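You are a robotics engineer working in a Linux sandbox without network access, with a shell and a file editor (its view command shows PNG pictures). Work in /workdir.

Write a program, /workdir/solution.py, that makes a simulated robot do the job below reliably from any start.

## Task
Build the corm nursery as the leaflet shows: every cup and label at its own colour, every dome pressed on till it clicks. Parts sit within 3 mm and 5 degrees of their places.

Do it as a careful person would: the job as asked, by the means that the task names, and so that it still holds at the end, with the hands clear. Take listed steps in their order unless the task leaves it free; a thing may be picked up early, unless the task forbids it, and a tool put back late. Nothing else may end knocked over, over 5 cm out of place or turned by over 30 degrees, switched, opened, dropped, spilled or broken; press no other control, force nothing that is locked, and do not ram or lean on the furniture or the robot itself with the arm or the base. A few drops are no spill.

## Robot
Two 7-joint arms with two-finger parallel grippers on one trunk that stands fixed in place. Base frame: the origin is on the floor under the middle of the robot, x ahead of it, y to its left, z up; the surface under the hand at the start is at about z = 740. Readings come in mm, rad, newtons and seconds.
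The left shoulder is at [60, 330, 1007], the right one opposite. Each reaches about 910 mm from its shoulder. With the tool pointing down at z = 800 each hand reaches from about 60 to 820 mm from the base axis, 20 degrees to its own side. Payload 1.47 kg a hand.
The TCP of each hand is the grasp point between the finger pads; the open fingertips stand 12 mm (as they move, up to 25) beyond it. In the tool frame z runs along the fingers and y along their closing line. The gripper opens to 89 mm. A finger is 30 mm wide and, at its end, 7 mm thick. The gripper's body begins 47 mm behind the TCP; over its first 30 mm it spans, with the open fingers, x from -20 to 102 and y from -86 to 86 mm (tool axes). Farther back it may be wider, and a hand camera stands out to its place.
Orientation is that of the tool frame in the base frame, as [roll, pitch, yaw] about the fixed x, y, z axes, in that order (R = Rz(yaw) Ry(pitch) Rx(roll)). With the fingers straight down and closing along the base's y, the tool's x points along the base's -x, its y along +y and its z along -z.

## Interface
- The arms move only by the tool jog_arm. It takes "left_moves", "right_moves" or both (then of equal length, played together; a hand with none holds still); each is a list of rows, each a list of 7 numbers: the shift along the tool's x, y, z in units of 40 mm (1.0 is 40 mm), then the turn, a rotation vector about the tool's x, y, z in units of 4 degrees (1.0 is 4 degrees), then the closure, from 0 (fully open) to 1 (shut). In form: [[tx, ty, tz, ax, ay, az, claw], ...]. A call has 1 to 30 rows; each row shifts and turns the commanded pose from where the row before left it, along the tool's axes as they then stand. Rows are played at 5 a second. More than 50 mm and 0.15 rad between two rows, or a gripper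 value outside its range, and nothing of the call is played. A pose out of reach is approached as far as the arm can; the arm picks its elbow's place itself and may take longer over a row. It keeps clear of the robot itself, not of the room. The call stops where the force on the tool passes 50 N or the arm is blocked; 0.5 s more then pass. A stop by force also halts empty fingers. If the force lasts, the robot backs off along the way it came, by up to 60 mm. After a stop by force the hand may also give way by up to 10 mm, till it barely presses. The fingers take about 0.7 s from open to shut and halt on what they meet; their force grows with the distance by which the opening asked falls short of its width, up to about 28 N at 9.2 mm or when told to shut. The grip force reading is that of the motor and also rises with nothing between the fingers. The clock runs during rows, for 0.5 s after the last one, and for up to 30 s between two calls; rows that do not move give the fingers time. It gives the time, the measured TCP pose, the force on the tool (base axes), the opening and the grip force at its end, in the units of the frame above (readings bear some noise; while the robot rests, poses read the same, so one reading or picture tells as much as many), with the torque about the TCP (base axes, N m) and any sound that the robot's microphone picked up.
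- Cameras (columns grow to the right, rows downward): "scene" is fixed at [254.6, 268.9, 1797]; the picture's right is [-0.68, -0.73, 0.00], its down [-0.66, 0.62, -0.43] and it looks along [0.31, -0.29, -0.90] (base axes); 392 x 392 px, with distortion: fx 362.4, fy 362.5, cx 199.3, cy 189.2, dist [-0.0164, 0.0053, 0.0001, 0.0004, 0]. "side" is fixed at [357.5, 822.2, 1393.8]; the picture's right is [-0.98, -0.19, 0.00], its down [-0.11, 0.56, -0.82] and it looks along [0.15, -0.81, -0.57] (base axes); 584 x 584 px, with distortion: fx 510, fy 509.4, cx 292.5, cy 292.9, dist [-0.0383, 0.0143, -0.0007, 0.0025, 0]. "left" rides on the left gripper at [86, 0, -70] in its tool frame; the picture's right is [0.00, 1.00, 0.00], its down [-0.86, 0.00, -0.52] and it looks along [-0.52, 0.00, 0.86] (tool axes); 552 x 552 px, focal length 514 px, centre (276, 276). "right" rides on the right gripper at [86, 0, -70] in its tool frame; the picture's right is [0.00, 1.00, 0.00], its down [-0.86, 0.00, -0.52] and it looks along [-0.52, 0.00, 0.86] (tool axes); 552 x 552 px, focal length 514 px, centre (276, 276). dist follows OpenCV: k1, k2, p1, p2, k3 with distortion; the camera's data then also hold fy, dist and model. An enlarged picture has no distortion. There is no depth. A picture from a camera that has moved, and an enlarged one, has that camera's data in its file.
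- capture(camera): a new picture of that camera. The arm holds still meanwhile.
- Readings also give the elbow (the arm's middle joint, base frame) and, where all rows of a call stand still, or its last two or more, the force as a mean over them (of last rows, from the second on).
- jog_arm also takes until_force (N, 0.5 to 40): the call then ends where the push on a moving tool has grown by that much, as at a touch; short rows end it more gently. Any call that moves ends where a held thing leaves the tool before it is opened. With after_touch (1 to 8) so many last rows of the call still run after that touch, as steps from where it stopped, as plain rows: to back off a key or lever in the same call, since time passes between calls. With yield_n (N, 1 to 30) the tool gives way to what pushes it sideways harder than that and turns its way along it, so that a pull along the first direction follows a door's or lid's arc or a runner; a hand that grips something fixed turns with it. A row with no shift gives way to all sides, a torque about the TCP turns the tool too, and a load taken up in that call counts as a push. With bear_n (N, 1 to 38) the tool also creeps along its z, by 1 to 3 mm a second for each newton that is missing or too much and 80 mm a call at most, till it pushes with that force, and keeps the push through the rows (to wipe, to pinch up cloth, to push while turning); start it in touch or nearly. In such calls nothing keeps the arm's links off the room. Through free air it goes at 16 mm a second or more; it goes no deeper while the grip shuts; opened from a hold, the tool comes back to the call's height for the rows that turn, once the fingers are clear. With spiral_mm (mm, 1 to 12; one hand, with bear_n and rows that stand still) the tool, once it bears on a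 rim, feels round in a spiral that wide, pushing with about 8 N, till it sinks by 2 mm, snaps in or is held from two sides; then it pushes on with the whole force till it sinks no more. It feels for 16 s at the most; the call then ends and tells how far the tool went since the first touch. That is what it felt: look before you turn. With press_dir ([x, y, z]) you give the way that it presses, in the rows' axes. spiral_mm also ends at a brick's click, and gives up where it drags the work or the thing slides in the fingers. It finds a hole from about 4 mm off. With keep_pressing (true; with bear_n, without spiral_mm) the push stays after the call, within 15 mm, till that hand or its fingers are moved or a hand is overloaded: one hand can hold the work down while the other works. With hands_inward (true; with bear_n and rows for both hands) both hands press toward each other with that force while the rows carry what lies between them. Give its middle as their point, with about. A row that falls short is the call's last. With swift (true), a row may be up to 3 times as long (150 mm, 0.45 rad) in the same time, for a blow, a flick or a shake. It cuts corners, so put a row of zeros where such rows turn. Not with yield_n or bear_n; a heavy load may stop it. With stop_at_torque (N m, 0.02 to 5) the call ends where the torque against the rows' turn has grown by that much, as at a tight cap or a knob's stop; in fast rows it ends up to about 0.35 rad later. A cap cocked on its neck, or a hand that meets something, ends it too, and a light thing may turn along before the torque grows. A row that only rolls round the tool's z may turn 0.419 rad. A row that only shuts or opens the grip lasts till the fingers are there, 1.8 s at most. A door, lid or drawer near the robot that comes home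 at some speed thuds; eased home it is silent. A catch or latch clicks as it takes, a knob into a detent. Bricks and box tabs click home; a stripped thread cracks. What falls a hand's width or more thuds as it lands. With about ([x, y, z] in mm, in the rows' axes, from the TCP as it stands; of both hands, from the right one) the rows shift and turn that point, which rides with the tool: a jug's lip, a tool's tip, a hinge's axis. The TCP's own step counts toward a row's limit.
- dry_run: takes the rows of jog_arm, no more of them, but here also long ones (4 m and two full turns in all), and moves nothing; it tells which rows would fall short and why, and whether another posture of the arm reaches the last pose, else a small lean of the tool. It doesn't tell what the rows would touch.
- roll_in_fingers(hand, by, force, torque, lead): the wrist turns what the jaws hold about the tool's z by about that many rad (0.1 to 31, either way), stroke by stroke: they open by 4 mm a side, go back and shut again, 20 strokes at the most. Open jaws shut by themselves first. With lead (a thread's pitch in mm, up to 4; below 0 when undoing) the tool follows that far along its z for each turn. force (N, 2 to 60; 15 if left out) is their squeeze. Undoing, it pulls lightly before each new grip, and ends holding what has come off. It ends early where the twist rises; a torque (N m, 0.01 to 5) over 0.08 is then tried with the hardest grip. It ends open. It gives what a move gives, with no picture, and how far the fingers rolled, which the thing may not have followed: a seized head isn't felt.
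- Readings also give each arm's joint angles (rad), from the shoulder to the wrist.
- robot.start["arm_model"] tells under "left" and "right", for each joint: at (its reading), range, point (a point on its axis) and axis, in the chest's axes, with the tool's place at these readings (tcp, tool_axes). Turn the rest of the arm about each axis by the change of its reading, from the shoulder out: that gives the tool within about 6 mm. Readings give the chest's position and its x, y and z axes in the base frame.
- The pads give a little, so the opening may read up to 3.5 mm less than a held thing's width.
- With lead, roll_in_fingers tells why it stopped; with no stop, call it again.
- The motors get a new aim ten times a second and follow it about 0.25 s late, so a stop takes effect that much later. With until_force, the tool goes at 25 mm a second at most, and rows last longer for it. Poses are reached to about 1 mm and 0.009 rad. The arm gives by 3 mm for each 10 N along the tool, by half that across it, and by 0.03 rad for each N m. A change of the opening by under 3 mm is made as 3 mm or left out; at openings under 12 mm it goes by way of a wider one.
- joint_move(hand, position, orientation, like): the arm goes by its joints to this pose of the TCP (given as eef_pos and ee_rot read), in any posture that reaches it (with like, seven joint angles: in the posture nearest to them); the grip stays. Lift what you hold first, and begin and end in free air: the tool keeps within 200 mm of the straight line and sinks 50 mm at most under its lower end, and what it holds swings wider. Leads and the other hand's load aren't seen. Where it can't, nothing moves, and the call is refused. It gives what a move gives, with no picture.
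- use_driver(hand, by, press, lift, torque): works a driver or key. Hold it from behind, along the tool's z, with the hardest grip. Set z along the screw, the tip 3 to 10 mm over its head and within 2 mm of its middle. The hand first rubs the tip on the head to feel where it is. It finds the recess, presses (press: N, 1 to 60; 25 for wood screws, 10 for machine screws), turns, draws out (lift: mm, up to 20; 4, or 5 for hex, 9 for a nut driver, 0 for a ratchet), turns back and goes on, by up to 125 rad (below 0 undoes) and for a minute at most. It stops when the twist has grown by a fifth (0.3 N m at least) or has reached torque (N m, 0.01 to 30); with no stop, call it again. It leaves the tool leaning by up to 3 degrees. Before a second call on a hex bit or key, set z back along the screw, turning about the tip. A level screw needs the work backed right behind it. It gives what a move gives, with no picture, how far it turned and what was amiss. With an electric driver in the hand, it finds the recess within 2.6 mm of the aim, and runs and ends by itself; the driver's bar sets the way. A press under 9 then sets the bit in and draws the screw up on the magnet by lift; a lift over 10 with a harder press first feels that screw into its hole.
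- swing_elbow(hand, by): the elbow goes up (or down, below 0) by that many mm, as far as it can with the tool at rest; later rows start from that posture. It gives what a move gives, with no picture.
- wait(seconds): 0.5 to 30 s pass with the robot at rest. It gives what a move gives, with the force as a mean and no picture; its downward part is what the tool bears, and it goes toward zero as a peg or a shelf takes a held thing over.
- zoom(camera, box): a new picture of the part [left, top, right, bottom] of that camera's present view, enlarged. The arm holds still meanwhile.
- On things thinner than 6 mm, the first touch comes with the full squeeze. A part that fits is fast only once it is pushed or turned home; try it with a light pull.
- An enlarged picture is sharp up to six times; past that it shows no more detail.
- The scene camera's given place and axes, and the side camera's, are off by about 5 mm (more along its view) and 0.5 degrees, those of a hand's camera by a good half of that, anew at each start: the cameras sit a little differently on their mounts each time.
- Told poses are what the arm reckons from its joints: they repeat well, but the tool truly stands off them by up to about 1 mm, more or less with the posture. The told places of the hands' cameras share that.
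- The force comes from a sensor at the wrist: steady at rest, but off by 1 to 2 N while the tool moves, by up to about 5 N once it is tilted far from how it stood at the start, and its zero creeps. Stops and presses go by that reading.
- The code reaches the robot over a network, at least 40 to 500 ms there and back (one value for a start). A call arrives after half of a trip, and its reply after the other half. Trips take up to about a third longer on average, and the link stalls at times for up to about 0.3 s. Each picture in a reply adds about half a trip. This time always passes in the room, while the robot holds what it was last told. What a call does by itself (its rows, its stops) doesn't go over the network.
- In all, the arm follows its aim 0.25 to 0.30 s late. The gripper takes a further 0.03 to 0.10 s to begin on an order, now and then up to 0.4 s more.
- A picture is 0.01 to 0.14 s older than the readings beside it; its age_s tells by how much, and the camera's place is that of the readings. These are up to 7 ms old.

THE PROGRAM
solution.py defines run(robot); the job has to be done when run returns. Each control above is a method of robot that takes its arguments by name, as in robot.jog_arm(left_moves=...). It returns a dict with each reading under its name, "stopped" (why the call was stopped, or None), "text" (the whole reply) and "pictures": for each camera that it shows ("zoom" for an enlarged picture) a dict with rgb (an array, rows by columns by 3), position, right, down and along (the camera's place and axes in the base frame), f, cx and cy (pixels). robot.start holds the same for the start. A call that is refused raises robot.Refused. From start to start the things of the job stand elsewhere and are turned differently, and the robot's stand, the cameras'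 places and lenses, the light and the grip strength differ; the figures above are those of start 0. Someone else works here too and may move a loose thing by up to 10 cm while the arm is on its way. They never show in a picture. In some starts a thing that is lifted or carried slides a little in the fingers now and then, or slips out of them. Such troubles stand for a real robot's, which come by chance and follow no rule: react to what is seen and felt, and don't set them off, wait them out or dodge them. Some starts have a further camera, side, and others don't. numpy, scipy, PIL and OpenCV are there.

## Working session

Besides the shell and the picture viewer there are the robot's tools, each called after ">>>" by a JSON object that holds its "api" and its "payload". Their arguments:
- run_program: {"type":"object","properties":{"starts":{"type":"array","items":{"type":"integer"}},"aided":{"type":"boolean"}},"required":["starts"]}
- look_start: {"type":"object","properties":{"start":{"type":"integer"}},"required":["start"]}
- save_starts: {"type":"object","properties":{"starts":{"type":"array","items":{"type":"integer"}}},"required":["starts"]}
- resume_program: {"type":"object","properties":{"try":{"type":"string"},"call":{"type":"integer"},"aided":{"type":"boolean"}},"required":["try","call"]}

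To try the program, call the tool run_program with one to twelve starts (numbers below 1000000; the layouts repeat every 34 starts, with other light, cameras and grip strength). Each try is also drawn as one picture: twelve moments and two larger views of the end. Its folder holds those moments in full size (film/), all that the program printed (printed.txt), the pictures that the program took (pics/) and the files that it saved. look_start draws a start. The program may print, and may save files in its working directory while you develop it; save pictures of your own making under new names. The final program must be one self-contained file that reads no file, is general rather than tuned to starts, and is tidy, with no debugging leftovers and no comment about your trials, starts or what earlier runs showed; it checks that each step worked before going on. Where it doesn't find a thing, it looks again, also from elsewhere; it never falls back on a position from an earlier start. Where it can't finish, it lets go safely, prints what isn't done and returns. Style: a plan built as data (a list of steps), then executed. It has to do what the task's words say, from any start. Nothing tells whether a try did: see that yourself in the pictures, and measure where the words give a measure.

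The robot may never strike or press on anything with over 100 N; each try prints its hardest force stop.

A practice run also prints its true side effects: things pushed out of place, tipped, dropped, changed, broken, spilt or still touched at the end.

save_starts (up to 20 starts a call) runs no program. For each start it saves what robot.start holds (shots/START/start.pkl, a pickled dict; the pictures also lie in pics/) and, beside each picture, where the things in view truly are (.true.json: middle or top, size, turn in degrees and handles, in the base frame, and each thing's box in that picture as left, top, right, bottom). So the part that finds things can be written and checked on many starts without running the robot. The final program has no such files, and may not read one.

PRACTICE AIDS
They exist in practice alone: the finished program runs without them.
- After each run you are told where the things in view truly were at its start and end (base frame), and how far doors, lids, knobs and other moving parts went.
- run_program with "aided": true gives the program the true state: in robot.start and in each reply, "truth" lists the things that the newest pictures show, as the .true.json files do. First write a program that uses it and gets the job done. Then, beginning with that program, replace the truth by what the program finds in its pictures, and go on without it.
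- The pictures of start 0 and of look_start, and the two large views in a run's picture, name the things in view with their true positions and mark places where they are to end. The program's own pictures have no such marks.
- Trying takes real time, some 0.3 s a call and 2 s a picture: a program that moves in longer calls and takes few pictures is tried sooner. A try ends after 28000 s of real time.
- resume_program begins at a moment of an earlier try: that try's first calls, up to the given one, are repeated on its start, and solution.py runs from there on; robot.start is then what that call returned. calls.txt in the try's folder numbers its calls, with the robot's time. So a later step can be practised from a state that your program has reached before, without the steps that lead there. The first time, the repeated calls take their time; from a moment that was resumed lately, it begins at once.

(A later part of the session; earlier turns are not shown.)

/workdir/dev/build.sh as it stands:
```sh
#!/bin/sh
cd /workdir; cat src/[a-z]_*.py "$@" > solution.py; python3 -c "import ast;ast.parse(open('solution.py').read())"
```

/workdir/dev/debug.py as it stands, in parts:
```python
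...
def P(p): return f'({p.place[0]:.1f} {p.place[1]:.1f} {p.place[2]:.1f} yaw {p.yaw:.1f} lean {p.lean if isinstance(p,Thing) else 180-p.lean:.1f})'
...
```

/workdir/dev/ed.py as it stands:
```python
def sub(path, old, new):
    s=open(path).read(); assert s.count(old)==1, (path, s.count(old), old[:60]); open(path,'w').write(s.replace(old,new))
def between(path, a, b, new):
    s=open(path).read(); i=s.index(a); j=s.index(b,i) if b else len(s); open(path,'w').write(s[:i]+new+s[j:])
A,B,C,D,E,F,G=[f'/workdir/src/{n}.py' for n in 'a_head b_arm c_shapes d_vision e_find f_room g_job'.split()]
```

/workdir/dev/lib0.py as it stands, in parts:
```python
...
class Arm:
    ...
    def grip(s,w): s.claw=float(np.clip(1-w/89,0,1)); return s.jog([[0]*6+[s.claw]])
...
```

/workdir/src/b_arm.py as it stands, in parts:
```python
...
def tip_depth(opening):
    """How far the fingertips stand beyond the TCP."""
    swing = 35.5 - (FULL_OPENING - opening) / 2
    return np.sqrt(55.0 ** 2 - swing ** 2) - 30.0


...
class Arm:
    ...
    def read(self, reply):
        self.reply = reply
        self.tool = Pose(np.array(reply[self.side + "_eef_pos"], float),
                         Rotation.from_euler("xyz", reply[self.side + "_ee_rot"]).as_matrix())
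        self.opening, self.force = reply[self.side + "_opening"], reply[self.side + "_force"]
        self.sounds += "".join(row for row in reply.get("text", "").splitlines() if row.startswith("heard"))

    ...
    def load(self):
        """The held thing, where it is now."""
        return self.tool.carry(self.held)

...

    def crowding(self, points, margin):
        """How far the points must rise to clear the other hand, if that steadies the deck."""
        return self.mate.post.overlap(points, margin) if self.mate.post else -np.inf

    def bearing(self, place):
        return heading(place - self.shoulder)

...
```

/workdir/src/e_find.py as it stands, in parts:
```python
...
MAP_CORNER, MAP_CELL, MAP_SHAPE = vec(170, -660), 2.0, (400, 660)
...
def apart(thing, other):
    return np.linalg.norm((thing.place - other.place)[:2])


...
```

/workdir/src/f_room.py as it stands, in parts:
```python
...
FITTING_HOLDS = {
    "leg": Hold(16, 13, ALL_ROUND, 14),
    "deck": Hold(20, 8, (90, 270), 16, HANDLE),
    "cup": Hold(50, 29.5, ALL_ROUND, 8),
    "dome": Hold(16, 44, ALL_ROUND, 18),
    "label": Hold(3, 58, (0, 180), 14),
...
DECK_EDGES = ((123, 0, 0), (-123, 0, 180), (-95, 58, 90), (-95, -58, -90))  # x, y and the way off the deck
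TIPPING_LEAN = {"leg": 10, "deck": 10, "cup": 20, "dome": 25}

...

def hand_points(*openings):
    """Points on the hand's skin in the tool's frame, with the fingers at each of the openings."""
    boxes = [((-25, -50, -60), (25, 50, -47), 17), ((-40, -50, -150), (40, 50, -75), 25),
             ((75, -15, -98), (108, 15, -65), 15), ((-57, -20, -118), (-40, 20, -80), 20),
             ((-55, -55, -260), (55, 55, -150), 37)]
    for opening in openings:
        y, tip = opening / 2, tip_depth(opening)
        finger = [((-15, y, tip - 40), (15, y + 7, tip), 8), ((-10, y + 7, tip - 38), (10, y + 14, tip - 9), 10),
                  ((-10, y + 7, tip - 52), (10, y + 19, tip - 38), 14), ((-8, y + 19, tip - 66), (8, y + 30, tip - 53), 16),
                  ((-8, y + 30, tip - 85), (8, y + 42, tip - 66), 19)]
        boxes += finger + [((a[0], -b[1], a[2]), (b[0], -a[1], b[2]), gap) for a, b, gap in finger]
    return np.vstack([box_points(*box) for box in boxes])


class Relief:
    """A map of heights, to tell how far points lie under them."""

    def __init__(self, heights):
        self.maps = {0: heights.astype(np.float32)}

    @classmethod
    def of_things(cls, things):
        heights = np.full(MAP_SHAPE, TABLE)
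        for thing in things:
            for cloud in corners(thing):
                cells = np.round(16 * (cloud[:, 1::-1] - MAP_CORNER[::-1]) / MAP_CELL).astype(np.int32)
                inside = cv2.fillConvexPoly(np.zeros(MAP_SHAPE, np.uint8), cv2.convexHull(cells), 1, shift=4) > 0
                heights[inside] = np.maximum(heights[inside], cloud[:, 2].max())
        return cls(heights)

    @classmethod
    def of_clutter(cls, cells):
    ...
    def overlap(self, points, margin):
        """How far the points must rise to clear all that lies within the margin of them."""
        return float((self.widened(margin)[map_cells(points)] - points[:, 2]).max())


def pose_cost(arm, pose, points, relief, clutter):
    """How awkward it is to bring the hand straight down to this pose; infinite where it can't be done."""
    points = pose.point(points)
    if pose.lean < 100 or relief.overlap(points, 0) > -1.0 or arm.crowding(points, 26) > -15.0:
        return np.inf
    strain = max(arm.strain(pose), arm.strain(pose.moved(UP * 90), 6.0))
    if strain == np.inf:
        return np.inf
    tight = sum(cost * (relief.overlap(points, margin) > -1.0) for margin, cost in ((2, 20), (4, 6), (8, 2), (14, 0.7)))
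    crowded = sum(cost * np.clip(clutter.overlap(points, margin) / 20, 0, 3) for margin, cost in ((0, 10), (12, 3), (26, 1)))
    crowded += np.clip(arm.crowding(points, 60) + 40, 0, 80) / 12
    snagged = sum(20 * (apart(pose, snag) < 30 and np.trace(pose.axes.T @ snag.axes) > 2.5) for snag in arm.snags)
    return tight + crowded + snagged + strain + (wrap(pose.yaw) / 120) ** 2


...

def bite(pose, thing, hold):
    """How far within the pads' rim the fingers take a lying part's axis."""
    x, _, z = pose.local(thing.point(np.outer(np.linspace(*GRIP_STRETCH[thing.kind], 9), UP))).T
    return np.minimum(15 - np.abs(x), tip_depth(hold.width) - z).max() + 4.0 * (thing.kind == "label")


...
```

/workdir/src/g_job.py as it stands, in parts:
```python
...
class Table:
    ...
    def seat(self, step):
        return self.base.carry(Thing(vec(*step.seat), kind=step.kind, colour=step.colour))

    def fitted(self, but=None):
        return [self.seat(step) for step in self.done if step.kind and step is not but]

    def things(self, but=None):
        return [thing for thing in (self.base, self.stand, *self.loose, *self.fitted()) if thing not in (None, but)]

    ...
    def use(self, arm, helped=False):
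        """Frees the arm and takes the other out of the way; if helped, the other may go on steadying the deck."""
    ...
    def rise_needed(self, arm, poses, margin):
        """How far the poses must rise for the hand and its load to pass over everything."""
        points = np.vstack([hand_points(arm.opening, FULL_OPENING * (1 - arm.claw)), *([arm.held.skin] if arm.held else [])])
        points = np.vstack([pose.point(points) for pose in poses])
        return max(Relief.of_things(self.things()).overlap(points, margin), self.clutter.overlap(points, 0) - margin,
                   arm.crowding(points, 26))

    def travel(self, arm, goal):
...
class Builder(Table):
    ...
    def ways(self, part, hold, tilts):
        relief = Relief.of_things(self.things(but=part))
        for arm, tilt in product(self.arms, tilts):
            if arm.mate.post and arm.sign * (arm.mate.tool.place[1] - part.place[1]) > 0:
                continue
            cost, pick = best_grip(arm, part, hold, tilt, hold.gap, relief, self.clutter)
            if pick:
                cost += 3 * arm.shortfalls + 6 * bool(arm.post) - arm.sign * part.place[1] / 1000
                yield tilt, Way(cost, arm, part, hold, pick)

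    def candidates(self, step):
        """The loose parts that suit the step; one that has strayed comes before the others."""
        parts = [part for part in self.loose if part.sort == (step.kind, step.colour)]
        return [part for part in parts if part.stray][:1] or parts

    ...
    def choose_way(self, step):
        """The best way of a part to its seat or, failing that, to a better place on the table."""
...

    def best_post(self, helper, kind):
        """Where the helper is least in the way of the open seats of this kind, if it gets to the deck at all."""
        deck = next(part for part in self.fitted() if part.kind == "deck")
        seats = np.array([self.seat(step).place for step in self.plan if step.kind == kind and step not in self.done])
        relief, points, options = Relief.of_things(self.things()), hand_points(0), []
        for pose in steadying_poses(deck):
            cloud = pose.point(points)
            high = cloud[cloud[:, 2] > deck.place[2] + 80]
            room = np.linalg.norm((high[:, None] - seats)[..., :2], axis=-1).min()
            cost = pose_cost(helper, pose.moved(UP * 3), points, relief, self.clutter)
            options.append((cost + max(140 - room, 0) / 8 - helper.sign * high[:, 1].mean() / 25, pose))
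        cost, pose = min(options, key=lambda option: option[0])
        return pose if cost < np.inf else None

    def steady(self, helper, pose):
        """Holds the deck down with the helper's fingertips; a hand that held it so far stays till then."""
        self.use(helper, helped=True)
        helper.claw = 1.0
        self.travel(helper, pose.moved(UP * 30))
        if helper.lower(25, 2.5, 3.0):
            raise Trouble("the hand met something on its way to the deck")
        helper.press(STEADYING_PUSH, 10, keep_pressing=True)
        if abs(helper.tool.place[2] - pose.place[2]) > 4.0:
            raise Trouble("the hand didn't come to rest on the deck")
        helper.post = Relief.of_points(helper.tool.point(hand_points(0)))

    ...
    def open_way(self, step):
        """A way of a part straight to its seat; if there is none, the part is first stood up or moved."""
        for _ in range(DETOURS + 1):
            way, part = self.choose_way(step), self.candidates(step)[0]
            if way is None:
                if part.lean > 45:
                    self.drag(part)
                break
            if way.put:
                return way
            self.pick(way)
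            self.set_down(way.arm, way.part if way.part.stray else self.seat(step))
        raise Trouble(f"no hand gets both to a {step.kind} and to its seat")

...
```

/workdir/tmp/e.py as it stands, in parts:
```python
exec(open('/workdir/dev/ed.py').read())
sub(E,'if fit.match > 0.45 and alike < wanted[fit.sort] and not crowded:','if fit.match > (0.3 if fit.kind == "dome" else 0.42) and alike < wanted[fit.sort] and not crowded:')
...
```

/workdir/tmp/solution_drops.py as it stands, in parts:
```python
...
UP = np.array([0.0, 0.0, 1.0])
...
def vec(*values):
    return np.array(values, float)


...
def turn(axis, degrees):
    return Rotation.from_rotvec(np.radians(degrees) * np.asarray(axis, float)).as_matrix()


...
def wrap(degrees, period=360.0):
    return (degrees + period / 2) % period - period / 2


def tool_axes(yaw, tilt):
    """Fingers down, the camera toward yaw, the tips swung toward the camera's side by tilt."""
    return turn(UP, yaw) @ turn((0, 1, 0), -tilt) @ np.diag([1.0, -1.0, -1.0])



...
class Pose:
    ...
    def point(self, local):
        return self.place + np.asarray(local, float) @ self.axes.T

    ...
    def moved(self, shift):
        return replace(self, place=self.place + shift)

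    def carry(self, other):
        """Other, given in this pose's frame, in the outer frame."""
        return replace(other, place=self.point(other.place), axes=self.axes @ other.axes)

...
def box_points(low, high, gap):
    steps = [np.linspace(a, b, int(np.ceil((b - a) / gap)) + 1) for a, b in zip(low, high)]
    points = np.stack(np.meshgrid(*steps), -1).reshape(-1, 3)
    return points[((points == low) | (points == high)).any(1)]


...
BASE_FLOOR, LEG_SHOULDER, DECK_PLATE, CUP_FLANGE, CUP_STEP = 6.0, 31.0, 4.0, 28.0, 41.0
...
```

View /workdir/start0/pics/000_side.png

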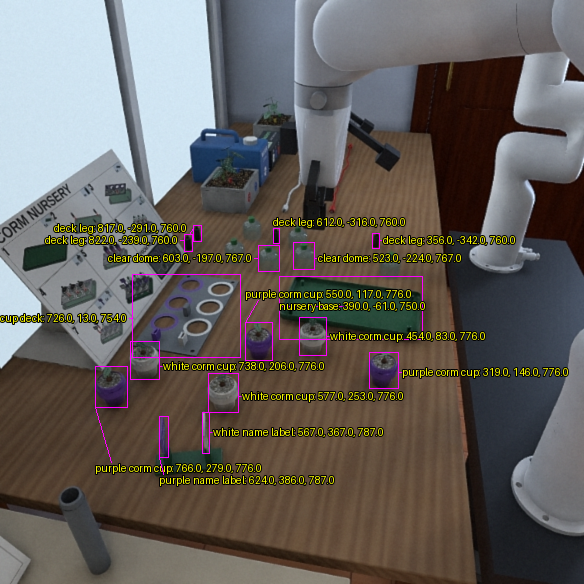

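```bash
cd /workdir; python3 - <<'E'
exec(open('dev/ed.py').read())
sub(B,'''        """How far the points must rise to clear the other hand, if that steadies the deck."""
        return self.mate.post.overlap(points, margin) if self.mate.post else -np.inf
''','''        """How far the points must rise to clear the other hand, if that steadies the deck."""
        return self.mate.post.overlap(points, margin) if self.mate.post else -np.inf
''')
between(B,'    def crowding(self','    def bearing(','')
between(F,'def hand_points(','class Relief','''def hand_points(*openings, fineness=1):
    """Points on the hand's skin in the tool's frame, with the fingers at each of the openings."""
    boxes = [((-25, -50, -60), (25, 50, -47), 17), ((-40, -50, -150), (40, 50, -75), 25),
             ((75, -15, -98), (108, 15, -65), 15), ((-57, -20, -118), (-40, 20, -80), 20),
             ((-55, -55, -260), (55, 55, -150), 37)]
    for opening in openings:
        y, tip = opening / 2, tip_depth(opening)
        finger = [((-15, y, tip - 40), (15, y + 7, tip), 8), ((-10, y + 7, tip - 38), (10, y + 14, tip - 9), 10),
                  ((-10, y + 7, tip - 52), (10, y + 19, tip - 38), 14), ((-8, y + 19, tip - 66), (8, y + 30, tip - 53), 16),
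                  ((-8, y + 30, tip - 85), (8, y + 42, tip - 66), 19)]
        boxes += finger + [((a[0], -b[1], a[2]), (b[0], -a[1], b[2]), gap) for a, b, gap in finger]
    return np.vstack([box_points(low, high, gap / fineness) for low, high, gap in boxes])


''')
sub(F,'''    @classmethod
    def of_points(cls, points):
        heights = np.zeros(MAP_SHAPE)
''','''    @classmethod
    def of_shut_hand(cls, tool):
        heights, points = np.zeros(MAP_SHAPE), tool.point(hand_points(0, fineness=3))
''')
between(F,'def pose_cost(','def bite(','''def crowding(points, post):
    """The cost of having a hand's points so near the room that the other hand takes."""
    if post.overlap(points, HAND_GAP) > -8.0:
        return np.inf
    return np.clip(post.overlap(points, 2 * HAND_GAP) + 40, 0, 80) / 12


def pose_cost(arm, pose, points, relief, clutter):
    """How awkward it is to bring the hand straight down to this pose; infinite where it can't be done."""
    points = pose.point(points)
    if pose.lean < 100 or relief.overlap(points, 0) > -1.0:
        return np.inf
    strain = max(arm.strain(pose), arm.strain(pose.moved(UP * 90), 6.0))
    if strain == np.inf:
        return np.inf
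    tight = sum(cost * (relief.overlap(points, margin) > -1.0) for margin, cost in ((2, 20), (4, 6), (8, 2), (14, 0.7)))
    crowded = sum(cost * np.clip(clutter.overlap(points, margin) / 20, 0, 3) for margin, cost in ((0, 10), (12, 3), (26, 1)))
    crowded += crowding(points, arm.mate.post) if arm.mate.post else 0.0
    snagged = sum(20 * (apart(pose, snag) < 30 and np.trace(pose.axes.T @ snag.axes) > 2.5) for snag in arm.snags)
    return tight + crowded + snagged + strain + (wrap(pose.yaw) / 120) ** 2


def steadying_poses(deck):
    """Poses that bring the shut fingertips onto a free part of the deck's edge, with the hand leaning away from it."""
    for (x, y, outward), aside, lean, side in product(DECK_EDGES, range(-60, 61, 20), (40, 50, 60), (-90, 90)):
        frame = turn(UP, deck.yaw + outward + aside) @ turn((0, 1, 0), lean)
        yield Pose(deck.point((x, y, DECK_PLATE)) + frame @ vec(-7, 0, tip_depth(0)), frame @ tool_axes(side, 0))


''')
sub(F,'''TIPPING_LEAN = {''','''HAND_GAP = 22  # kept between the two hands
TIPPING_LEAN = {''')
sub(G,'''        return max(Relief.of_things(self.things()).overlap(points, margin), self.clutter.overlap(points, 0) - margin,
                   arm.crowding(points, 26))
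''','''        return max(Relief.of_things(self.things()).overlap(points, margin), self.clutter.overlap(points, 0) - margin,
                   arm.mate.post.overlap(points, HAND_GAP) if arm.mate.post else -np.inf)
''')
between(G,'    def best_post(','    def steady(','''    def best_post(self, helper, kind):
        """Where the helper can hold the deck and leaves the other hand most room at the open seats of this kind."""
        deck = next(part for part in self.fitted() if part.kind == "deck")
        relief, hold, seats, options = Relief.of_things(self.things()), FITTING_HOLDS[kind], [], []
        fingers, fist = hand_points(hold.width, hold.width + hold.release), hand_points(0)
        for step in (step for step in self.plan if step.kind == kind and step not in self.done):
            poses = [self.seat(step).carry(hold.pose(side, tilt)) for side in hold.sides for tilt in (0, 14, 26)]
            grips = [(pose_cost(helper.mate, pose, fingers, relief, self.clutter) + (180 - pose.lean) / 12,
                      pose.point(fingers)) for pose in poses]
            seats.append(sorted(grips, key=lambda grip: grip[0])[:60:1 + len(grips) // 50])
        for pose in steadying_poses(deck):
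            cost = pose_cost(helper, pose.moved(UP * 3), fist, relief, self.clutter) + helper.sign * pose.axes[1, 2] * 2
            if cost < 12:
                post = Relief.of_shut_hand(pose)
                costs = [min(own + crowding(points, post) for own, points in grips) for grips in seats]
                options.append((cost + costs[0] / 4 + min(max(costs), 30), pose))
        cost, pose = min(options, key=lambda option: option[0], default=(np.inf, None))
        return pose if cost < np.inf else None

''')
sub(G,'helper.post = Relief.of_points(helper.tool.point(hand_points(0)))','helper.post = Relief.of_shut_hand(helper.tool)')
sub(G,'''            way, part = self.choose_way(step), self.candidates(step)[0]
            if way is None:
''','''            way, part = self.choose_way(step), self.candidates(step)[0]
            if not (way and way.put) and any(arm.post for arm in self.arms):
                self.use(None)
                way = self.choose_way(step)
            if way is None:
''')
s=open('dev/t28.py').read()
s=s.replace("helper.post=Relief.of_points(cloud)","helper.post=Relief.of_shut_hand(pose); cloud=pose.point(hand_points(0,fineness=3))").replace("hand_points(w.hold.width,89)","hand_points(w.hold.width,w.hold.width+w.hold.release,fineness=3)").replace("t0=time.time(); pose=b.best_post(helper,kind)","t0=time.time(); pose=b.best_post(helper,kind); dt=time.time()-t0").replace("d{min(ds):.0f}'","d{min(ds):.0f} {dt:.0f}s'")
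open('dev/t28.py','w').write(s)
E
dev/build.sh dev/debug.py; (python3 dev/t28.py 0 1 2 3 4 > tmp/o1 & python3 dev/t28.py 9 10 11 12 13 > tmp/o2; wait); cat tmp/o1 tmp/o2
```

```text
0 390,-61,177  d(-120,2 l60 h-143 s0.4) c0 d58 2s l(120,3 l50 h-43 s0.2) c1 d129 1s | d(-120,2 l60 h37 s0.3) c1 d53 2s l(119,3 l40 h137 s0.4) c0 d165 1s
1 514,64,-16  d(120,-2 l60 h-156 s2.5) c99 d0 2s l(-97,55 l60 h-146 s3.5) c6 d32 1s | d(-120,3 l50 h-156 s2.1) c0 d54 2s l(120,4 l40 h-76 s0.4) c1 d100 0s
2 426,-103,-6  d(-121,3 l60 h54 s0.7) c1 d55 2s l(119,3 l40 h134 s0.5) c0 d165 1s | d(-120,2 l60 h-146 s0.5) c0 d58 2s l(121,3 l60 h-66 s0.5) c0 d125 1s
3 425,-10,-94  d(-120,-3 l50 h-134 s0.3) c2 d54 2s l(120,-2 l60 h126 s0.3) c1 d194 1s | d(-120,-1 l60 h66 s0.7) c0 d59 2s l(120,-2 l60 h-54 s0.4) c1 d142 1s
4 520,-10,91  d(-120,-1 l60 h71 s0.7) c0 d59 2s l(120,-1 l60 h-69 s0.6) c1 d154 1s | d(-93,55 l60 h-139 s0.6) c99 d0 2s l(119,-3 l40 h131 s0.2) c1 d166 1s
9 441,-21,-18  d(120,-2 l60 h-158 s1.3) c6 d23 2s l(-120,-1 l60 h-38 s0.2) c7 d22 1s | d(-120,2 l60 h-158 s1.3) c0 d58 2s l(120,2 l60 h-58 s0.5) c1 d142 1s
10 470,-42,-0  d(-121,3 l60 h60 s0.6) c1 d55 2s l(119,3 l40 h140 s0.5) c1 d165 1s | d(-119,1 l50 h-160 s1.0) c0 d60 2s l(119,3 l40 h-40 s0.1) c1 d113 0s
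11 433,-64,-2  d(-119,3 l40 h38 s0.1) c99 d0 2s l(119,3 l40 h138 s0.4) c1 d165 0s | d(-120,1 l60 h-162 s1.1) c0 d60 2s l(120,2 l60 h-42 s0.2) c1 d142 1s
12 556,-16,90  d(-120,-1 l60 h70 s0.7) c1 d59 2s l(120,-3 l50 h-50 s0.2) c1 d129 1s | d(120,0 l60 h90 s1.7) c3 d36 2s l(-120,1 l60 h-70 s0.6) c8 d27 1s
13 537,-111,88  d(-120,-1 l60 h68 s0.9) c0 d59 2s l(120,-1 l60 h-72 s0.4) c1 d154 1s | d(-92,55 l50 h-142 s0.3) c99 d0 1s l(120,-2 l60 h128 s0.6) c4 d167 1s
```

```bash
cd /workdir; python3 - <<'E'
import glob,json
for n in range(34):
    T={}
    for f in glob.glob(f'/workdir/shots/{n}/pics/*.true.json'):
        for t in json.load(open(f))['things']: T[(t['name'],*t['centre'])]=t
    T=list(T.values())
    b=next(t for t in T if t['name']=='nursery base'); d=next(t for t in T if 'cup deck' in t['name'])
    print(n,'base',b['centre'][:2],b['yaw'],'deck',d['centre'][:2],d['yaw'],'domes',[tuple(map(int,t['centre'][:2])) for t in T if t['name']=='clear dome'],'lab',[tuple(map(int,t['centre'][:2])) for t in T if 'label' in t['name']][:1])
E
```

```text
0 base [390.0, -61.0] -3.0 deck [726.0, 13.0] -92.0 domes [(523, -224), (603, -197)] lab [(567, 367)]
1 base [514.0, 64.0] 164.0 deck [772.0, 50.0] -90.0 domes [(582, -109), (617, -189)] lab [(602, 412)]
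2 base [426.0, -103.0] 174.0 deck [713.0, -55.0] -92.0 domes [(488, -242), (603, -255)] lab [(498, 333)]
3 base [425.0, -10.0] 86.0 deck [712.0, -12.0] -90.0 domes [(541, -207), (625, -208)] lab [(592, 419)]
4 base [520.0, -10.0] -89.0 deck [699.0, -21.0] -84.0 domes [(500, -210), (619, -231)] lab [(606, 391)]
5 base [594.0, -54.0] -87.0 deck [767.0, -52.0] -90.0 domes [(579, -334), (665, -268)] lab [(579, 344)]
6 base [603.0, 106.0] -90.0 deck [772.0, 100.0] -90.0 domes [(426, 68), (638, -88)] lab [(603, 490)]
7 base [602.0, 3.0] -89.0 deck [772.0, 0.0] -90.0 domes [(445, -157), (578, -218)] lab [(596, 417)]
8 base [550.0, 0.0] -90.0 deck [722.0, 0.0] -90.0 domes [(356, -111), (646, -209)] lab [(427, 394)]
9 base [441.0, -21.0] 162.0 deck [686.0, -2.0] -89.0 domes [(517, -214), (604, -192)] lab [(405, 372)]
10 base [470.0, -42.0] 180.0 deck [772.0, -50.0] -90.0 domes [(569, -235), (662, -252)] lab [(627, 335)]
11 base [433.0, -64.0] 178.0 deck [722.0, 0.0] -90.0 domes [(472, -239), (583, -197)] lab [(487, 416)]
12 base [556.0, -16.0] -90.0 deck [722.0, 0.0] -90.0 domes [(376, -210), (645, -224)] lab [(471, 414)]
13 base [537.0, -111.0] -92.0 deck [722.0, -100.0] -90.0 domes [(528, -298), (613, -315)] lab [(551, 293)]
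14 base [469.0, 44.0] -152.0 deck [721.0, 62.0] -87.0 domes [(499, -153), (600, -145)] lab [(491, 462)]
15 base [544.0, -88.0] -95.0 deck [722.0, -100.0] -90.0 domes [(503, -298), (590, -302)] lab [(538, 301)]
16 base [448.0, 86.0] 58.0 deck [719.0, 66.0] -86.0 domes [(518, -125), (619, -139)] lab [(607, 447)]
17 base [542.0, 93.0] -93.0 deck [709.0, 107.0] -88.0 domes [(524, -191), (556, -101)] lab [(460, 486)]
18 base [403.0, 4.0] -170.0 deck [706.0, 43.0] -96.0 domes [(512, -161), (604, -155)] lab [(603, 449)]
19 base [451.0, 111.0] 179.0 deck [722.0, 50.0] -90.0 domes [(509, -102), (595, -61)] lab [(439, 455)]
20 base [534.0, -6.0] -94.0 deck [723.0, 21.0] -89.0 domes [(526, -205), (611, -208)] lab [(456, 374)]
21 base [552.0, 6.0] -91.0 deck [722.0, 0.0] -90.0 domes [(348, -85), (545, -193)] lab [(443, 352)]
22 base [550.0, 0.0] -90.0 deck [722.0, 0.0] -90.0 domes [(463, -234), (595, -190)] lab [(551, 383)]
23 base [536.0, -5.0] -81.0 deck [722.0, 0.0] -90.0 domes [(517, -236), (605, -209)] lab [(541, 424)]
24 base [477.0, 135.0] 179.0 deck [722.0, 100.0] -90.0 domes [(482, -79), (595, -38)] lab [(554, 492)]
25 base [551.0, -4.0] -92.0 deck [722.0, 0.0] -90.0 domes [(538, -237), (610, -232)] lab [(434, 383)]
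26 base [481.0, 25.0] -160.0 deck [722.0, 0.0] -90.0 domes [(363, -175), (580, -156)] lab [(439, 393)]
27 base [515.0, -121.0] -27.0 deck [779.0, -100.0] -89.0 domes [(496, -329), (592, -317)] lab [(578, 315)]
28 base [386.0, 87.0] 161.0 deck [695.0, 78.0] -78.0 domes [(428, -94), (606, -112)] lab [(550, 493)]
29 base [484.0, 85.0] -17.0 deck [763.0, 83.0] -94.0 domes [(452, -114), (541, -89)] lab [(544, 479)]
30 base [522.0, -3.0] -89.0 deck [713.0, -11.0] -93.0 domes [(377, -219), (496, -222)] lab [(458, 362)]
31 base [461.0, 113.0] 95.0 deck [722.0, 100.0] -90.0 domes [(497, -112), (621, -95)] lab [(430, 468)]
32 base [563.0, -111.0] -89.0 deck [722.0, -100.0] -90.0 domes [(386, -243), (568, -309)] lab [(462, 249)]
33 base [551.0, -46.0] -90.0 deck [720.0, -45.0] -92.0 domes [(522, -246), (599, -239)] lab [(521, 363)]
```

```bash
cd /workdir; cat > tmp/d.py <<'E'
src=open('/workdir/dev/t28.py').read()
src=src.replace("if not w or not w.put or w.arm is helper: costs.append(99); ds.append(0)","if not w or not w.put or w.arm is helper: costs.append(99); ds.append(0); print(step.name, w and (w.arm.side,w.cost,w.put is None), P(b.seat(step)),P(pose))")
exec(src)
E
python3 tmp/d.py 11 4 1
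```

```text
dome on white cup 1 ('left', np.float64(6.454797318837608), False) (484.2 -29.8 794.0 yaw 178.0 lean 0.0) (564.0 -62.0 804.1 yaw -52.0 lean 40.0)
11 433,-64,-2  d(-119,3 l40 h38 s0.1) c99 d0 2s l(119,3 l40 h138 s0.4) c1 d165 0s | d(-120,1 l60 h-162 s1.1) c0 d60 2s l(120,2 l60 h-42 s0.2) c1 d142 1s
dome on white cup 1 ('left', np.float64(6.390725544581743), False) (556.9 -59.4 794.0 yaw 91.0 lean 0.0) (450.5 -117.5 799.2 yaw -49.0 lean 60.0)
dome on white cup 2 ('left', np.float64(6.404553424358811), False) (555.6 10.6 794.0 yaw 91.0 lean 0.0) (450.5 -117.5 799.2 yaw -49.0 lean 60.0)
dome on white cup 3 ('left', np.float64(6.415193614491922), False) (554.4 80.6 794.0 yaw 91.0 lean 0.0) (450.5 -117.5 799.2 yaw -49.0 lean 60.0)
dome on purple cup 1 ('left', np.float64(6.415062731166446), False) (484.9 -60.6 794.0 yaw 91.0 lean 0.0) (450.5 -117.5 799.2 yaw -49.0 lean 60.0)
dome on purple cup 2 ('left', np.float64(6.430585051639597), False) (483.7 9.4 794.0 yaw 91.0 lean 0.0) (450.5 -117.5 799.2 yaw -49.0 lean 60.0)
dome on purple cup 3 ('left', np.float64(6.446214214144109), False) (482.4 79.4 794.0 yaw 91.0 lean 0.0) (450.5 -117.5 799.2 yaw -49.0 lean 60.0)
4 520,-10,91  d(-120,-1 l60 h71 s0.7) c0 d59 2s l(120,-1 l60 h-69 s0.6) c1 d154 1s | d(-93,55 l60 h-139 s0.6) c99 d0 2s l(119,-3 l40 h131 s0.2) c1 d166 1s
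dome on purple cup 3 ('left', np.float64(6.367317961997618), False) (417.6 54.2 794.0 yaw 164.0 lean 0.0) (379.8 90.8 799.2 yaw -66.0 lean 60.0)
1 514,64,-16  d(120,-2 l60 h-156 s2.5) c99 d0 1s l(-97,55 l60 h-146 s3.5) c6 d32 0s | d(-120,3 l50 h-156 s2.1) c0 d54 2s l(120,4 l40 h-76 s0.4) c1 d100 0s
```

```bash
cd /workdir; python3 - <<'E'
exec(open('dev/ed.py').read())
sub(G,'''        for pose in steadying_poses(deck):
            cost = pose_cost(helper, pose.moved(UP * 3), fist, relief, self.clutter) + helper.sign * pose.axes[1, 2] * 2
            if cost < 12:
''','''        for pose in steadying_poses(deck):
            own_side = -helper.sign * pose.axes[1, 2]
            cost = pose_cost(helper, pose.moved(UP * 3), fist, relief, self.clutter) - 2 * own_side
            if own_side > 0.15 and cost < 12:
''')
sub(G,'6 * bool(arm.post)','15 * bool(arm.post)')
E
dev/build.sh dev/debug.py; (python3 dev/t28.py $(seq 0 16) > tmp/o1 & python3 dev/t28.py $(seq 17 33) > tmp/o2; wait); cat tmp/o1 tmp/o2 | sed 's/ [0-9]s//g'
```

```text
0 390,-61,177  d(120,-2 l60 h37 s0.3) c7 d25 l(-96,-55 l60 h-73 s1.9) c6 d35 | d(-120,2 l60 h37 s0.3) c1 d53 NO POST
1 514,64,-16  d(-96,-55 l60 h94 s1.9) c7 d26 l(-97,55 l60 h-146 s3.5) c6 d32 | d(-96,55 l60 h54 s0.4) c7 d26 l(120,4 l40 h-76 s0.4) c1 d100
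2 426,-103,-6  d(-121,3 l60 h54 s0.7) c1 d55 l(-95,55 l60 h-96 s1.9) c5 d36 | d(-96,55 l60 h64 s2.0) c8 d26 l(121,3 l60 h-66 s0.5) c0 d125
3 425,-10,-94  d(120,-0 l60 h86 s1.9) c3 d36 l(-120,1 l60 h-74 s1.0) c8 d27 | d(-120,-1 l60 h66 s0.7) c0 d59 l(120,-2 l60 h-54 s0.4) c1 d142
4 520,-10,91  d(-120,-1 l60 h71 s0.7) c0 d59 l(120,-1 l60 h-69 s0.6) c1 d154 | d(120,-0 l60 h91 s2.0) c3 d36 l(-120,1 l60 h-69 s0.6) c8 d27
5 594,-54,93  d(-120,-1 l60 h73 s0.8) c0 d59 l(120,-0 l60 h-87 s1.0) c1 d164 | d(120,-0 l60 h93 s2.2) c2 d36 l(-120,1 l60 h-67 s0.4) c9 d27
6 603,106,90  d(-120,-1 l60 h70 s0.4) c2 d62 l(119,-1 l50 h-70 s0.5) c1 d139 | d(120,1 l60 h70 s0.4) c8 d31 l(-120,1 l60 h-70 s0.8) c7 d22
7 602,3,91  d(-120,-1 l60 h71 s0.6) c1 d60 l(120,-1 l60 h-69 s0.5) c1 d154 | d(120,-0 l60 h91 s1.5) c4 d36 l(-120,1 l60 h-69 s0.5) c9 d27
8 550,0,90  d(-120,-1 l60 h70 s0.6) c0 d59 l(120,-3 l50 h-50 s0.2) c1 d129 | d(120,0 l60 h90 s1.6) c3 d36 l(-120,1 l60 h-70 s0.6) c8 d27
9 441,-21,-18  d(-94,-55 l60 h52 s0.4) c2 d38 l(-93,55 l60 h-68 s0.7) c7 d26 | d(-96,55 l60 h52 s0.6) c7 d26 l(120,2 l60 h-58 s0.5) c1 d142
10 470,-42,-0  d(-121,3 l60 h60 s0.6) c1 d55 l(-95,55 l60 h-90 s1.8) c6 d36 | d(-96,55 l60 h70 s1.8) c7 d26 l(119,3 l40 h-40 s0.1) c1 d113
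11 433,-64,-2  d(-119,3 l40 h38 s0.1) c7 d24 l(-97,53 l40 h-112 s2.3) c99 d0 | d(-96,55 l60 h68 s2.1) c7 d22 l(120,2 l60 h-42 s0.2) c1 d142
12 556,-16,90  d(-120,-1 l60 h70 s0.7) c1 d59 l(120,-3 l50 h-50 s0.2) c1 d129 | d(120,0 l60 h90 s1.7) c3 d36 l(-120,1 l60 h-70 s0.6) c8 d27
13 537,-111,88  d(-120,-1 l60 h68 s0.9) c0 d59 l(120,-1 l60 h-72 s0.4) c1 d154 | d(120,1 l60 h68 s0.9) c6 d22 l(-120,-0 l60 h-92 s1.0) c9 d31
14 469,44,28  d(-120,1 l60 h48 s0.3) c0 d58 l(-96,55 l60 h-82 s1.8) c6 d35 | d(120,-1 l60 h48 s0.3) c6 d30 l(-96,-55 l60 h-42 s0.4) c6 d35
15 544,-88,85  d(-120,-1 l60 h65 s0.7) c0 d59 l(120,-1 l60 h-75 s0.5) c1 d154 | d(120,-0 l60 h85 s1.8) c3 d36 l(-120,1 l60 h-75 s0.5) c9 d27
16 448,86,-122  d(120,-0 l60 h58 s0.3) c3 d33 l(-96,-55 l60 h-12 s0.1) c7 d35 | d(-120,1 l60 h78 s0.7) c0 d61 l(121,-3 l60 h-62 s1.2) c1 d159
17 542,93,87  d(-120,-1 l60 h67 s0.4) c1 d60 l(120,-2 l60 h-53 s0.4) c1 d142 | d(120,0 l60 h87 s0.9) c5 d36 l(-120,1 l60 h-73 s1.1) c8 d27
18 403,4,10  d(-120,2 l60 h50 s0.4) c0 d53 l(-97,53 l40 h-100 s1.9) c99 d0 | d(120,-1 l60 h30 s0.2) c6 d26 l(-96,-55 l60 h-60 s1.1) c7 d35
19 451,111,-1  d(-121,3 l60 h59 s0.4) c1 d55 l(120,-4 l40 h-121 s3.7) c0 d131 | d(-96,55 l60 h69 s0.7) c7 d26 l(120,4 l40 h-61 s0.3) c1 d100
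20 534,-6,86  d(-120,-1 l60 h66 s0.5) c0 d59 l(120,-3 l50 h-54 s0.3) c1 d129 | d(120,0 l60 h86 s1.4) c3 d36 l(-120,1 l60 h-74 s0.8) c8 d27
21 552,6,89  d(-120,-1 l60 h69 s0.6) c0 d59 l(120,-3 l50 h-51 s0.2) c1 d129 | d(120,0 l60 h89 s1.5) c3 d36 l(-120,1 l60 h-71 s0.7) c8 d27
22 550,0,90  d(-120,-1 l60 h70 s0.6) c0 d59 l(120,-3 l50 h-50 s0.2) c1 d129 | d(120,0 l60 h90 s1.6) c3 d36 l(-120,1 l60 h-70 s0.6) c8 d27
23 536,-5,99  d(-120,-1 l60 h79 s1.1) c0 d59 l(120,0 l60 h-81 s1.0) c1 d164 | d(120,1 l60 h79 s1.1) c6 d22 l(-120,1 l60 h-61 s0.4) c7 d22
24 477,135,-1  d(-121,3 l60 h59 s0.3) c1 d55 l(121,-4 l50 h-121 s3.6) c1 d146 | d(-96,55 l60 h69 s0.6) c7 d26 l(121,4 l50 h-61 s0.4) c1 d111
25 551,-4,88  d(-120,-1 l60 h68 s0.6) c0 d59 l(120,-2 l60 h-52 s0.3) c1 d142 | d(120,0 l60 h88 s1.5) c3 d36 l(-120,1 l60 h-72 s0.7) c7 d22
26 481,25,20  d(-120,2 l60 h60 s0.5) c1 d53 l(-95,55 l60 h-70 s0.9) c6 d36 | d(120,-2 l60 h60 s0.5) c7 d26 l(-96,-55 l60 h-50 s0.5) c6 d35
27 515,-121,153  d(-118,-2 l40 h133 s3.6) c1 d47 l(120,2 l60 h-67 s0.4) c1 d142 | d(-96,-55 l60 h83 s1.8) c6 d22 l(-93,55 l60 h-77 s0.5) c8 d28
28 386,87,-19  d(-120,2 l60 h21 sinf) c1 d53 l(119,-3 l40 h-159 s2.3) c0 d166 | d(120,-2 l60 h21 sinf) c7 d25 NO POST
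29 484,85,163  d(-96,55 l60 h53 s0.3) c7 d22 l(120,2 l60 h-57 s0.6) c1 d142 | d(-94,-55 l60 h53 s0.3) c2 d38 l(-97,55 l60 h-147 s3.5) c6 d32
30 522,-3,91  d(-120,-1 l60 h71 s0.7) c1 d59 l(120,-1 l60 h-69 s0.6) c1 d154 | d(120,-0 l60 h91 s1.9) c3 d36 l(-120,1 l60 h-69 s0.6) c8 d27
31 461,113,-85  d(120,-0 l60 h95 s1.3) c3 d36 l(-120,1 l60 h-65 s1.0) c7 d22 | d(-120,-1 l60 h75 s0.5) c0 d59 l(120,-2 l60 h-45 s0.4) c1 d142
32 563,-111,91  d(-120,-1 l60 h71 s1.0) c1 d59 l(119,-3 l40 h-49 s0.1) c1 d113 | d(120,2 l60 h51 s0.4) c8 d25 l(-120,1 l60 h-69 s0.4) c10 d28
33 551,-46,90  d(-120,-1 l60 h70 s0.8) c0 d59 l(120,-2 l60 h-50 s0.2) c1 d142 | d(120,0 l60 h90 s2.0) c3 d36 l(-120,1 l60 h-70 s0.5) c8 d27
```

```bash
cd /workdir; python3 - <<'E'
exec(open('dev/ed.py').read())
sub(F,'range(-60, 61, 20), (40, 50, 60), (-90, 90))','range(-60, 61, 20), (30, 40, 50, 60), (-90, 90))')
E
dev/build.sh dev/debug.py; (python3 dev/t28.py 0 11 > tmp/o1 & python3 dev/t28.py 18 28 > tmp/o2; wait); cat tmp/o1 tmp/o2 | sed 's/ [0-9]s//g'
```

```text
0 390,-61,177  d(120,-2 l60 h37 s0.3) c7 d25 l(-96,-55 l60 h-73 s1.9) c6 d35 | d(-120,2 l60 h37 s0.3) c1 d53 l(-97,52 l30 h-113 s1.5) c99 d0
11 433,-64,-2  d(-119,3 l40 h38 s0.1) c7 d24 l(-97,53 l40 h-112 s2.3) c99 d0 | d(-96,55 l60 h68 s2.1) c7 d22 l(120,2 l60 h-42 s0.2) c1 d142
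18 403,4,10  d(-120,2 l60 h50 s0.4) c0 d53 l(-97,53 l40 h-100 s1.9) c99 d0 | d(120,-1 l60 h30 s0.2) c6 d26 l(-96,-55 l60 h-60 s1.1) c7 d35
28 386,87,-19  d(-120,2 l60 h21 sinf) c1 d53 l(118,-4 l30 h-159 s1.2) c0 d151 | d(120,-2 l60 h21 sinf) c7 d25 NO POST
```

>>> {"api": "run_program", "payload": {"starts": [72,77,78]}}

```text
start 72: the program ran to its end; ended at 1426 s after 677 calls; force stops 0; side effects: none; picture: runs/031_start72/film.png
truly, at the start (base frame, mm): nursery base middle [520.0, -10.0, 750.0], turned -89.0 degrees; deck leg middle [334.0, -82.0, 760.0], turned -113.0 degrees; deck leg middle [687.0, -282.0, 760.0], turned -137.0 degrees; deck leg middle [608.0, -293.0, 760.0], turned 70.0 degrees; deck leg middle [348.0, -308.0, 760.0], turned 51.0 degrees; cup deck middle [699.0, -21.0, 754.0], turned -84.0 degrees; white corm cup middle [478.0, 186.0, 776.0], turned 85.0 degrees; white corm cup middle [596.0, 327.0, 776.0], turned 94.0 degrees; white corm cup middle [749.0, 211.0, 776.0], turned -39.0 degrees; white name label middle [606.0, 391.0, 787.0], turned -79.0 degrees; purple corm cup middle [500.0, 295.0, 776.0], turned 116.0 degrees; purple corm cup middle [640.0, 199.0, 776.0], turned -102.0 degrees; purple corm cup middle [705.0, 304.0, 776.0], turned -65.0 degrees; purple name label middle [665.0, 402.0, 787.0], turned -79.0 degrees; clear dome middle [500.0, -210.0, 767.0], turned 73.0 degrees; clear dome middle [619.0, -231.0, 767.0], turned 138.0 degrees
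truly, at the end (base frame, mm): nursery base middle [521.0, -12.0, 750.0], turned -90.0 degrees; deck leg middle [466.0, 109.0, 766.0], turned -82.0 degrees; deck leg middle [468.0, -133.0, 766.0], turned -128.0 degrees; deck leg middle [574.0, 110.0, 766.0], turned 12.0 degrees; deck leg middle [576.0, -132.0, 766.0], turned 71.0 degrees; cup deck middle [522.0, -11.0, 791.0], turned -90.0 degrees; white corm cup middle [486.0, -31.0, 789.0], turned 138.0 degrees; white corm cup middle [487.0, -101.0, 789.0], turned 102.0 degrees; white corm cup middle [485.0, 39.0, 789.0], turned -99.0 degrees; white name label middle [614.0, 393.0, 787.0], turned 96.0 degrees; purple corm cup middle [559.0, -100.0, 789.0], turned 80.0 degrees; purple corm cup middle [559.0, -30.0, 789.0], turned -148.0 degrees; purple corm cup middle [558.0, 40.0, 789.0], turned -7.0 degrees; purple name label middle [674.0, 399.0, 787.0], turned -84.0 degrees; clear dome middle [487.0, -101.0, 822.0], turned 74.0 degrees; clear dome middle [486.0, -31.0, 822.0], turned 144.0 degrees
white label in its socket: the label doesn't go home
white label in its socket: the label doesn't go home
white label in its socket: the label doesn't go home
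white label in its socket: the label doesn't go home
white label in its socket: the label doesn't go home
white label in its socket: the label doesn't go home
white label in its socket: the label doesn't go home
white label in its socket: the label doesn't go home
while clearing the hands: the label doesn't go home
Not done: white label in its socket; purple label in its socket; look over the finished nursery

start 77: the program ran to its end; ended at 1433 s after 692 calls; force stops 0; side effects: none; picture: runs/031_start77/film.png
truly, at the start (base frame, mm): nursery base middle [441.0, -21.0, 750.0], turned 162.0 degrees; deck leg middle [436.0, -252.0, 760.0], turned -140.0 degrees; deck leg middle [476.0, -367.0, 760.0], turned -129.0 degrees; deck leg middle [732.0, -286.0, 760.0], turned 167.0 degrees; deck leg middle [543.0, -325.0, 760.0], turned -107.0 degrees; cup deck middle [686.0, -2.0, 754.0], turned -89.0 degrees; white corm cup middle [516.0, 174.0, 776.0], turned 71.0 degrees; white corm cup middle [683.0, 309.0, 776.0], turned 39.0 degrees; white corm cup middle [696.0, 214.0, 776.0], turned -161.0 degrees; white name label middle [405.0, 372.0, 787.0], turned -84.0 degrees; purple corm cup middle [517.0, 287.0, 776.0], turned -52.0 degrees; purple corm cup middle [614.0, 210.0, 776.0], turned -125.0 degrees; purple corm cup middle [778.0, 294.0, 776.0], turned 90.0 degrees; purple name label middle [465.0, 379.0, 787.0], turned -84.0 degrees; clear dome middle [517.0, -214.0, 767.0], turned 171.0 degrees; clear dome middle [604.0, -192.0, 767.0], turned 92.0 degrees
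truly, at the end (base frame, mm): nursery base middle [442.0, -21.0, 750.0], turned 161.0 degrees; deck leg middle [540.0, -111.0, 766.0], turned -137.0 degrees; deck leg middle [310.0, -34.0, 766.0], turned -178.0 degrees; deck leg middle [574.0, -8.0, 766.0], turned 167.0 degrees; cup deck middle [442.0, -22.0, 791.0], turned 161.0 degrees; white corm cup middle [369.0, 41.0, 789.0], turned 43.0 degrees; white corm cup middle [501.0, -4.0, 789.0], turned 38.0 degrees; white corm cup middle [435.0, 19.0, 789.0], turned 162.0 degrees; white name label middle [549.0, -28.0, 820.0], turned -19.0 degrees; purple corm cup middle [412.0, -49.0, 789.0], turned -32.0 degrees; purple corm cup middle [479.0, -71.0, 789.0], turned 173.0 degrees; purple corm cup middle [346.0, -27.0, 789.0], turned 111.0 degrees; purple name label middle [586.0, -110.0, 762.0], turned -102.0 degrees; clear dome middle [479.0, -71.0, 822.0], turned 168.0 degrees; clear dome middle [369.0, 41.0, 822.0], turned 103.0 degrees; clear dome middle [435.0, 19.0, 822.0], turned -78.0 degrees
purple label in its socket: the label doesn't go home
purple label in its socket: the label doesn't go home
purple label in its socket: the label doesn't go home
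purple label in its socket: the label doesn't go home
purple label in its socket: the label doesn't go home
purple label in its socket: the label doesn't go home
purple label in its socket: the label doesn't go home
purple label in its socket: the label doesn't show in its seat
Not done: look over the finished nursery

start 78: the program ran to its end; ended at 946 s after 492 calls; force stops 0; side effects: none; picture: runs/031_start78/film.png
truly, at the start (base frame, mm): nursery base middle [470.0, -42.0, 750.0], turned 180.0 degrees; deck leg middle [428.0, -292.0, 760.0], turned -77.0 degrees; deck leg middle [492.0, -298.0, 760.0], turned -4.0 degrees; deck leg middle [469.0, -351.0, 760.0], turned -25.0 degrees; deck leg middle [458.0, -236.0, 760.0], turned 151.0 degrees; cup deck middle [772.0, -50.0, 754.0], turned -90.0 degrees; white corm cup middle [384.0, 115.0, 776.0], turned -103.0 degrees; white corm cup middle [531.0, 183.0, 776.0], turned 3.0 degrees; white corm cup middle [770.0, 179.0, 776.0], turned 147.0 degrees; white name label middle [627.0, 335.0, 787.0], turned -81.0 degrees; purple corm cup middle [473.0, 316.0, 776.0], turned 133.0 degrees; purple corm cup middle [551.0, 96.0, 776.0], turned 16.0 degrees; purple corm cup middle [693.0, 180.0, 776.0], turned -86.0 degrees; purple name label middle [687.0, 345.0, 787.0], turned -81.0 degrees; clear dome middle [569.0, -235.0, 767.0], turned 90.0 degrees; clear dome middle [662.0, -252.0, 767.0], turned 104.0 degrees
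truly, at the end (base frame, mm): nursery base middle [471.0, -43.0, 750.0], turned -179.0 degrees; deck leg middle [592.0, -96.0, 766.0], turned -48.0 degrees; deck leg middle [350.0, -98.0, 766.0], turned 7.0 degrees; deck leg middle [591.0, 12.0, 766.0], turned 45.0 degrees; deck leg middle [349.0, 10.0, 766.0], turned -179.0 degrees; cup deck middle [472.0, -43.0, 791.0], turned -179.0 degrees; white corm cup middle [452.0, -7.0, 789.0], turned -112.0 degrees; white corm cup middle [522.0, -7.0, 789.0], turned 14.0 degrees; white corm cup middle [382.0, -8.0, 789.0], turned 137.0 degrees; white name label middle [575.0, -15.0, 820.0], turned 0.0 degrees; purple corm cup middle [383.0, -80.0, 789.0], turned 172.0 degrees; purple corm cup middle [452.0, -80.0, 789.0], turned 47.0 degrees; purple corm cup middle [523.0, -79.0, 789.0], turned -124.0 degrees; purple name label middle [575.0, -70.0, 820.0], turned 0.0 degrees; clear dome middle [452.0, -80.0, 822.0], turned 90.0 degrees; clear dome middle [523.0, -79.0, 822.0], turned 105.0 degrees
deck on the legs: the deck isn't where it was
The nursery is built.
```

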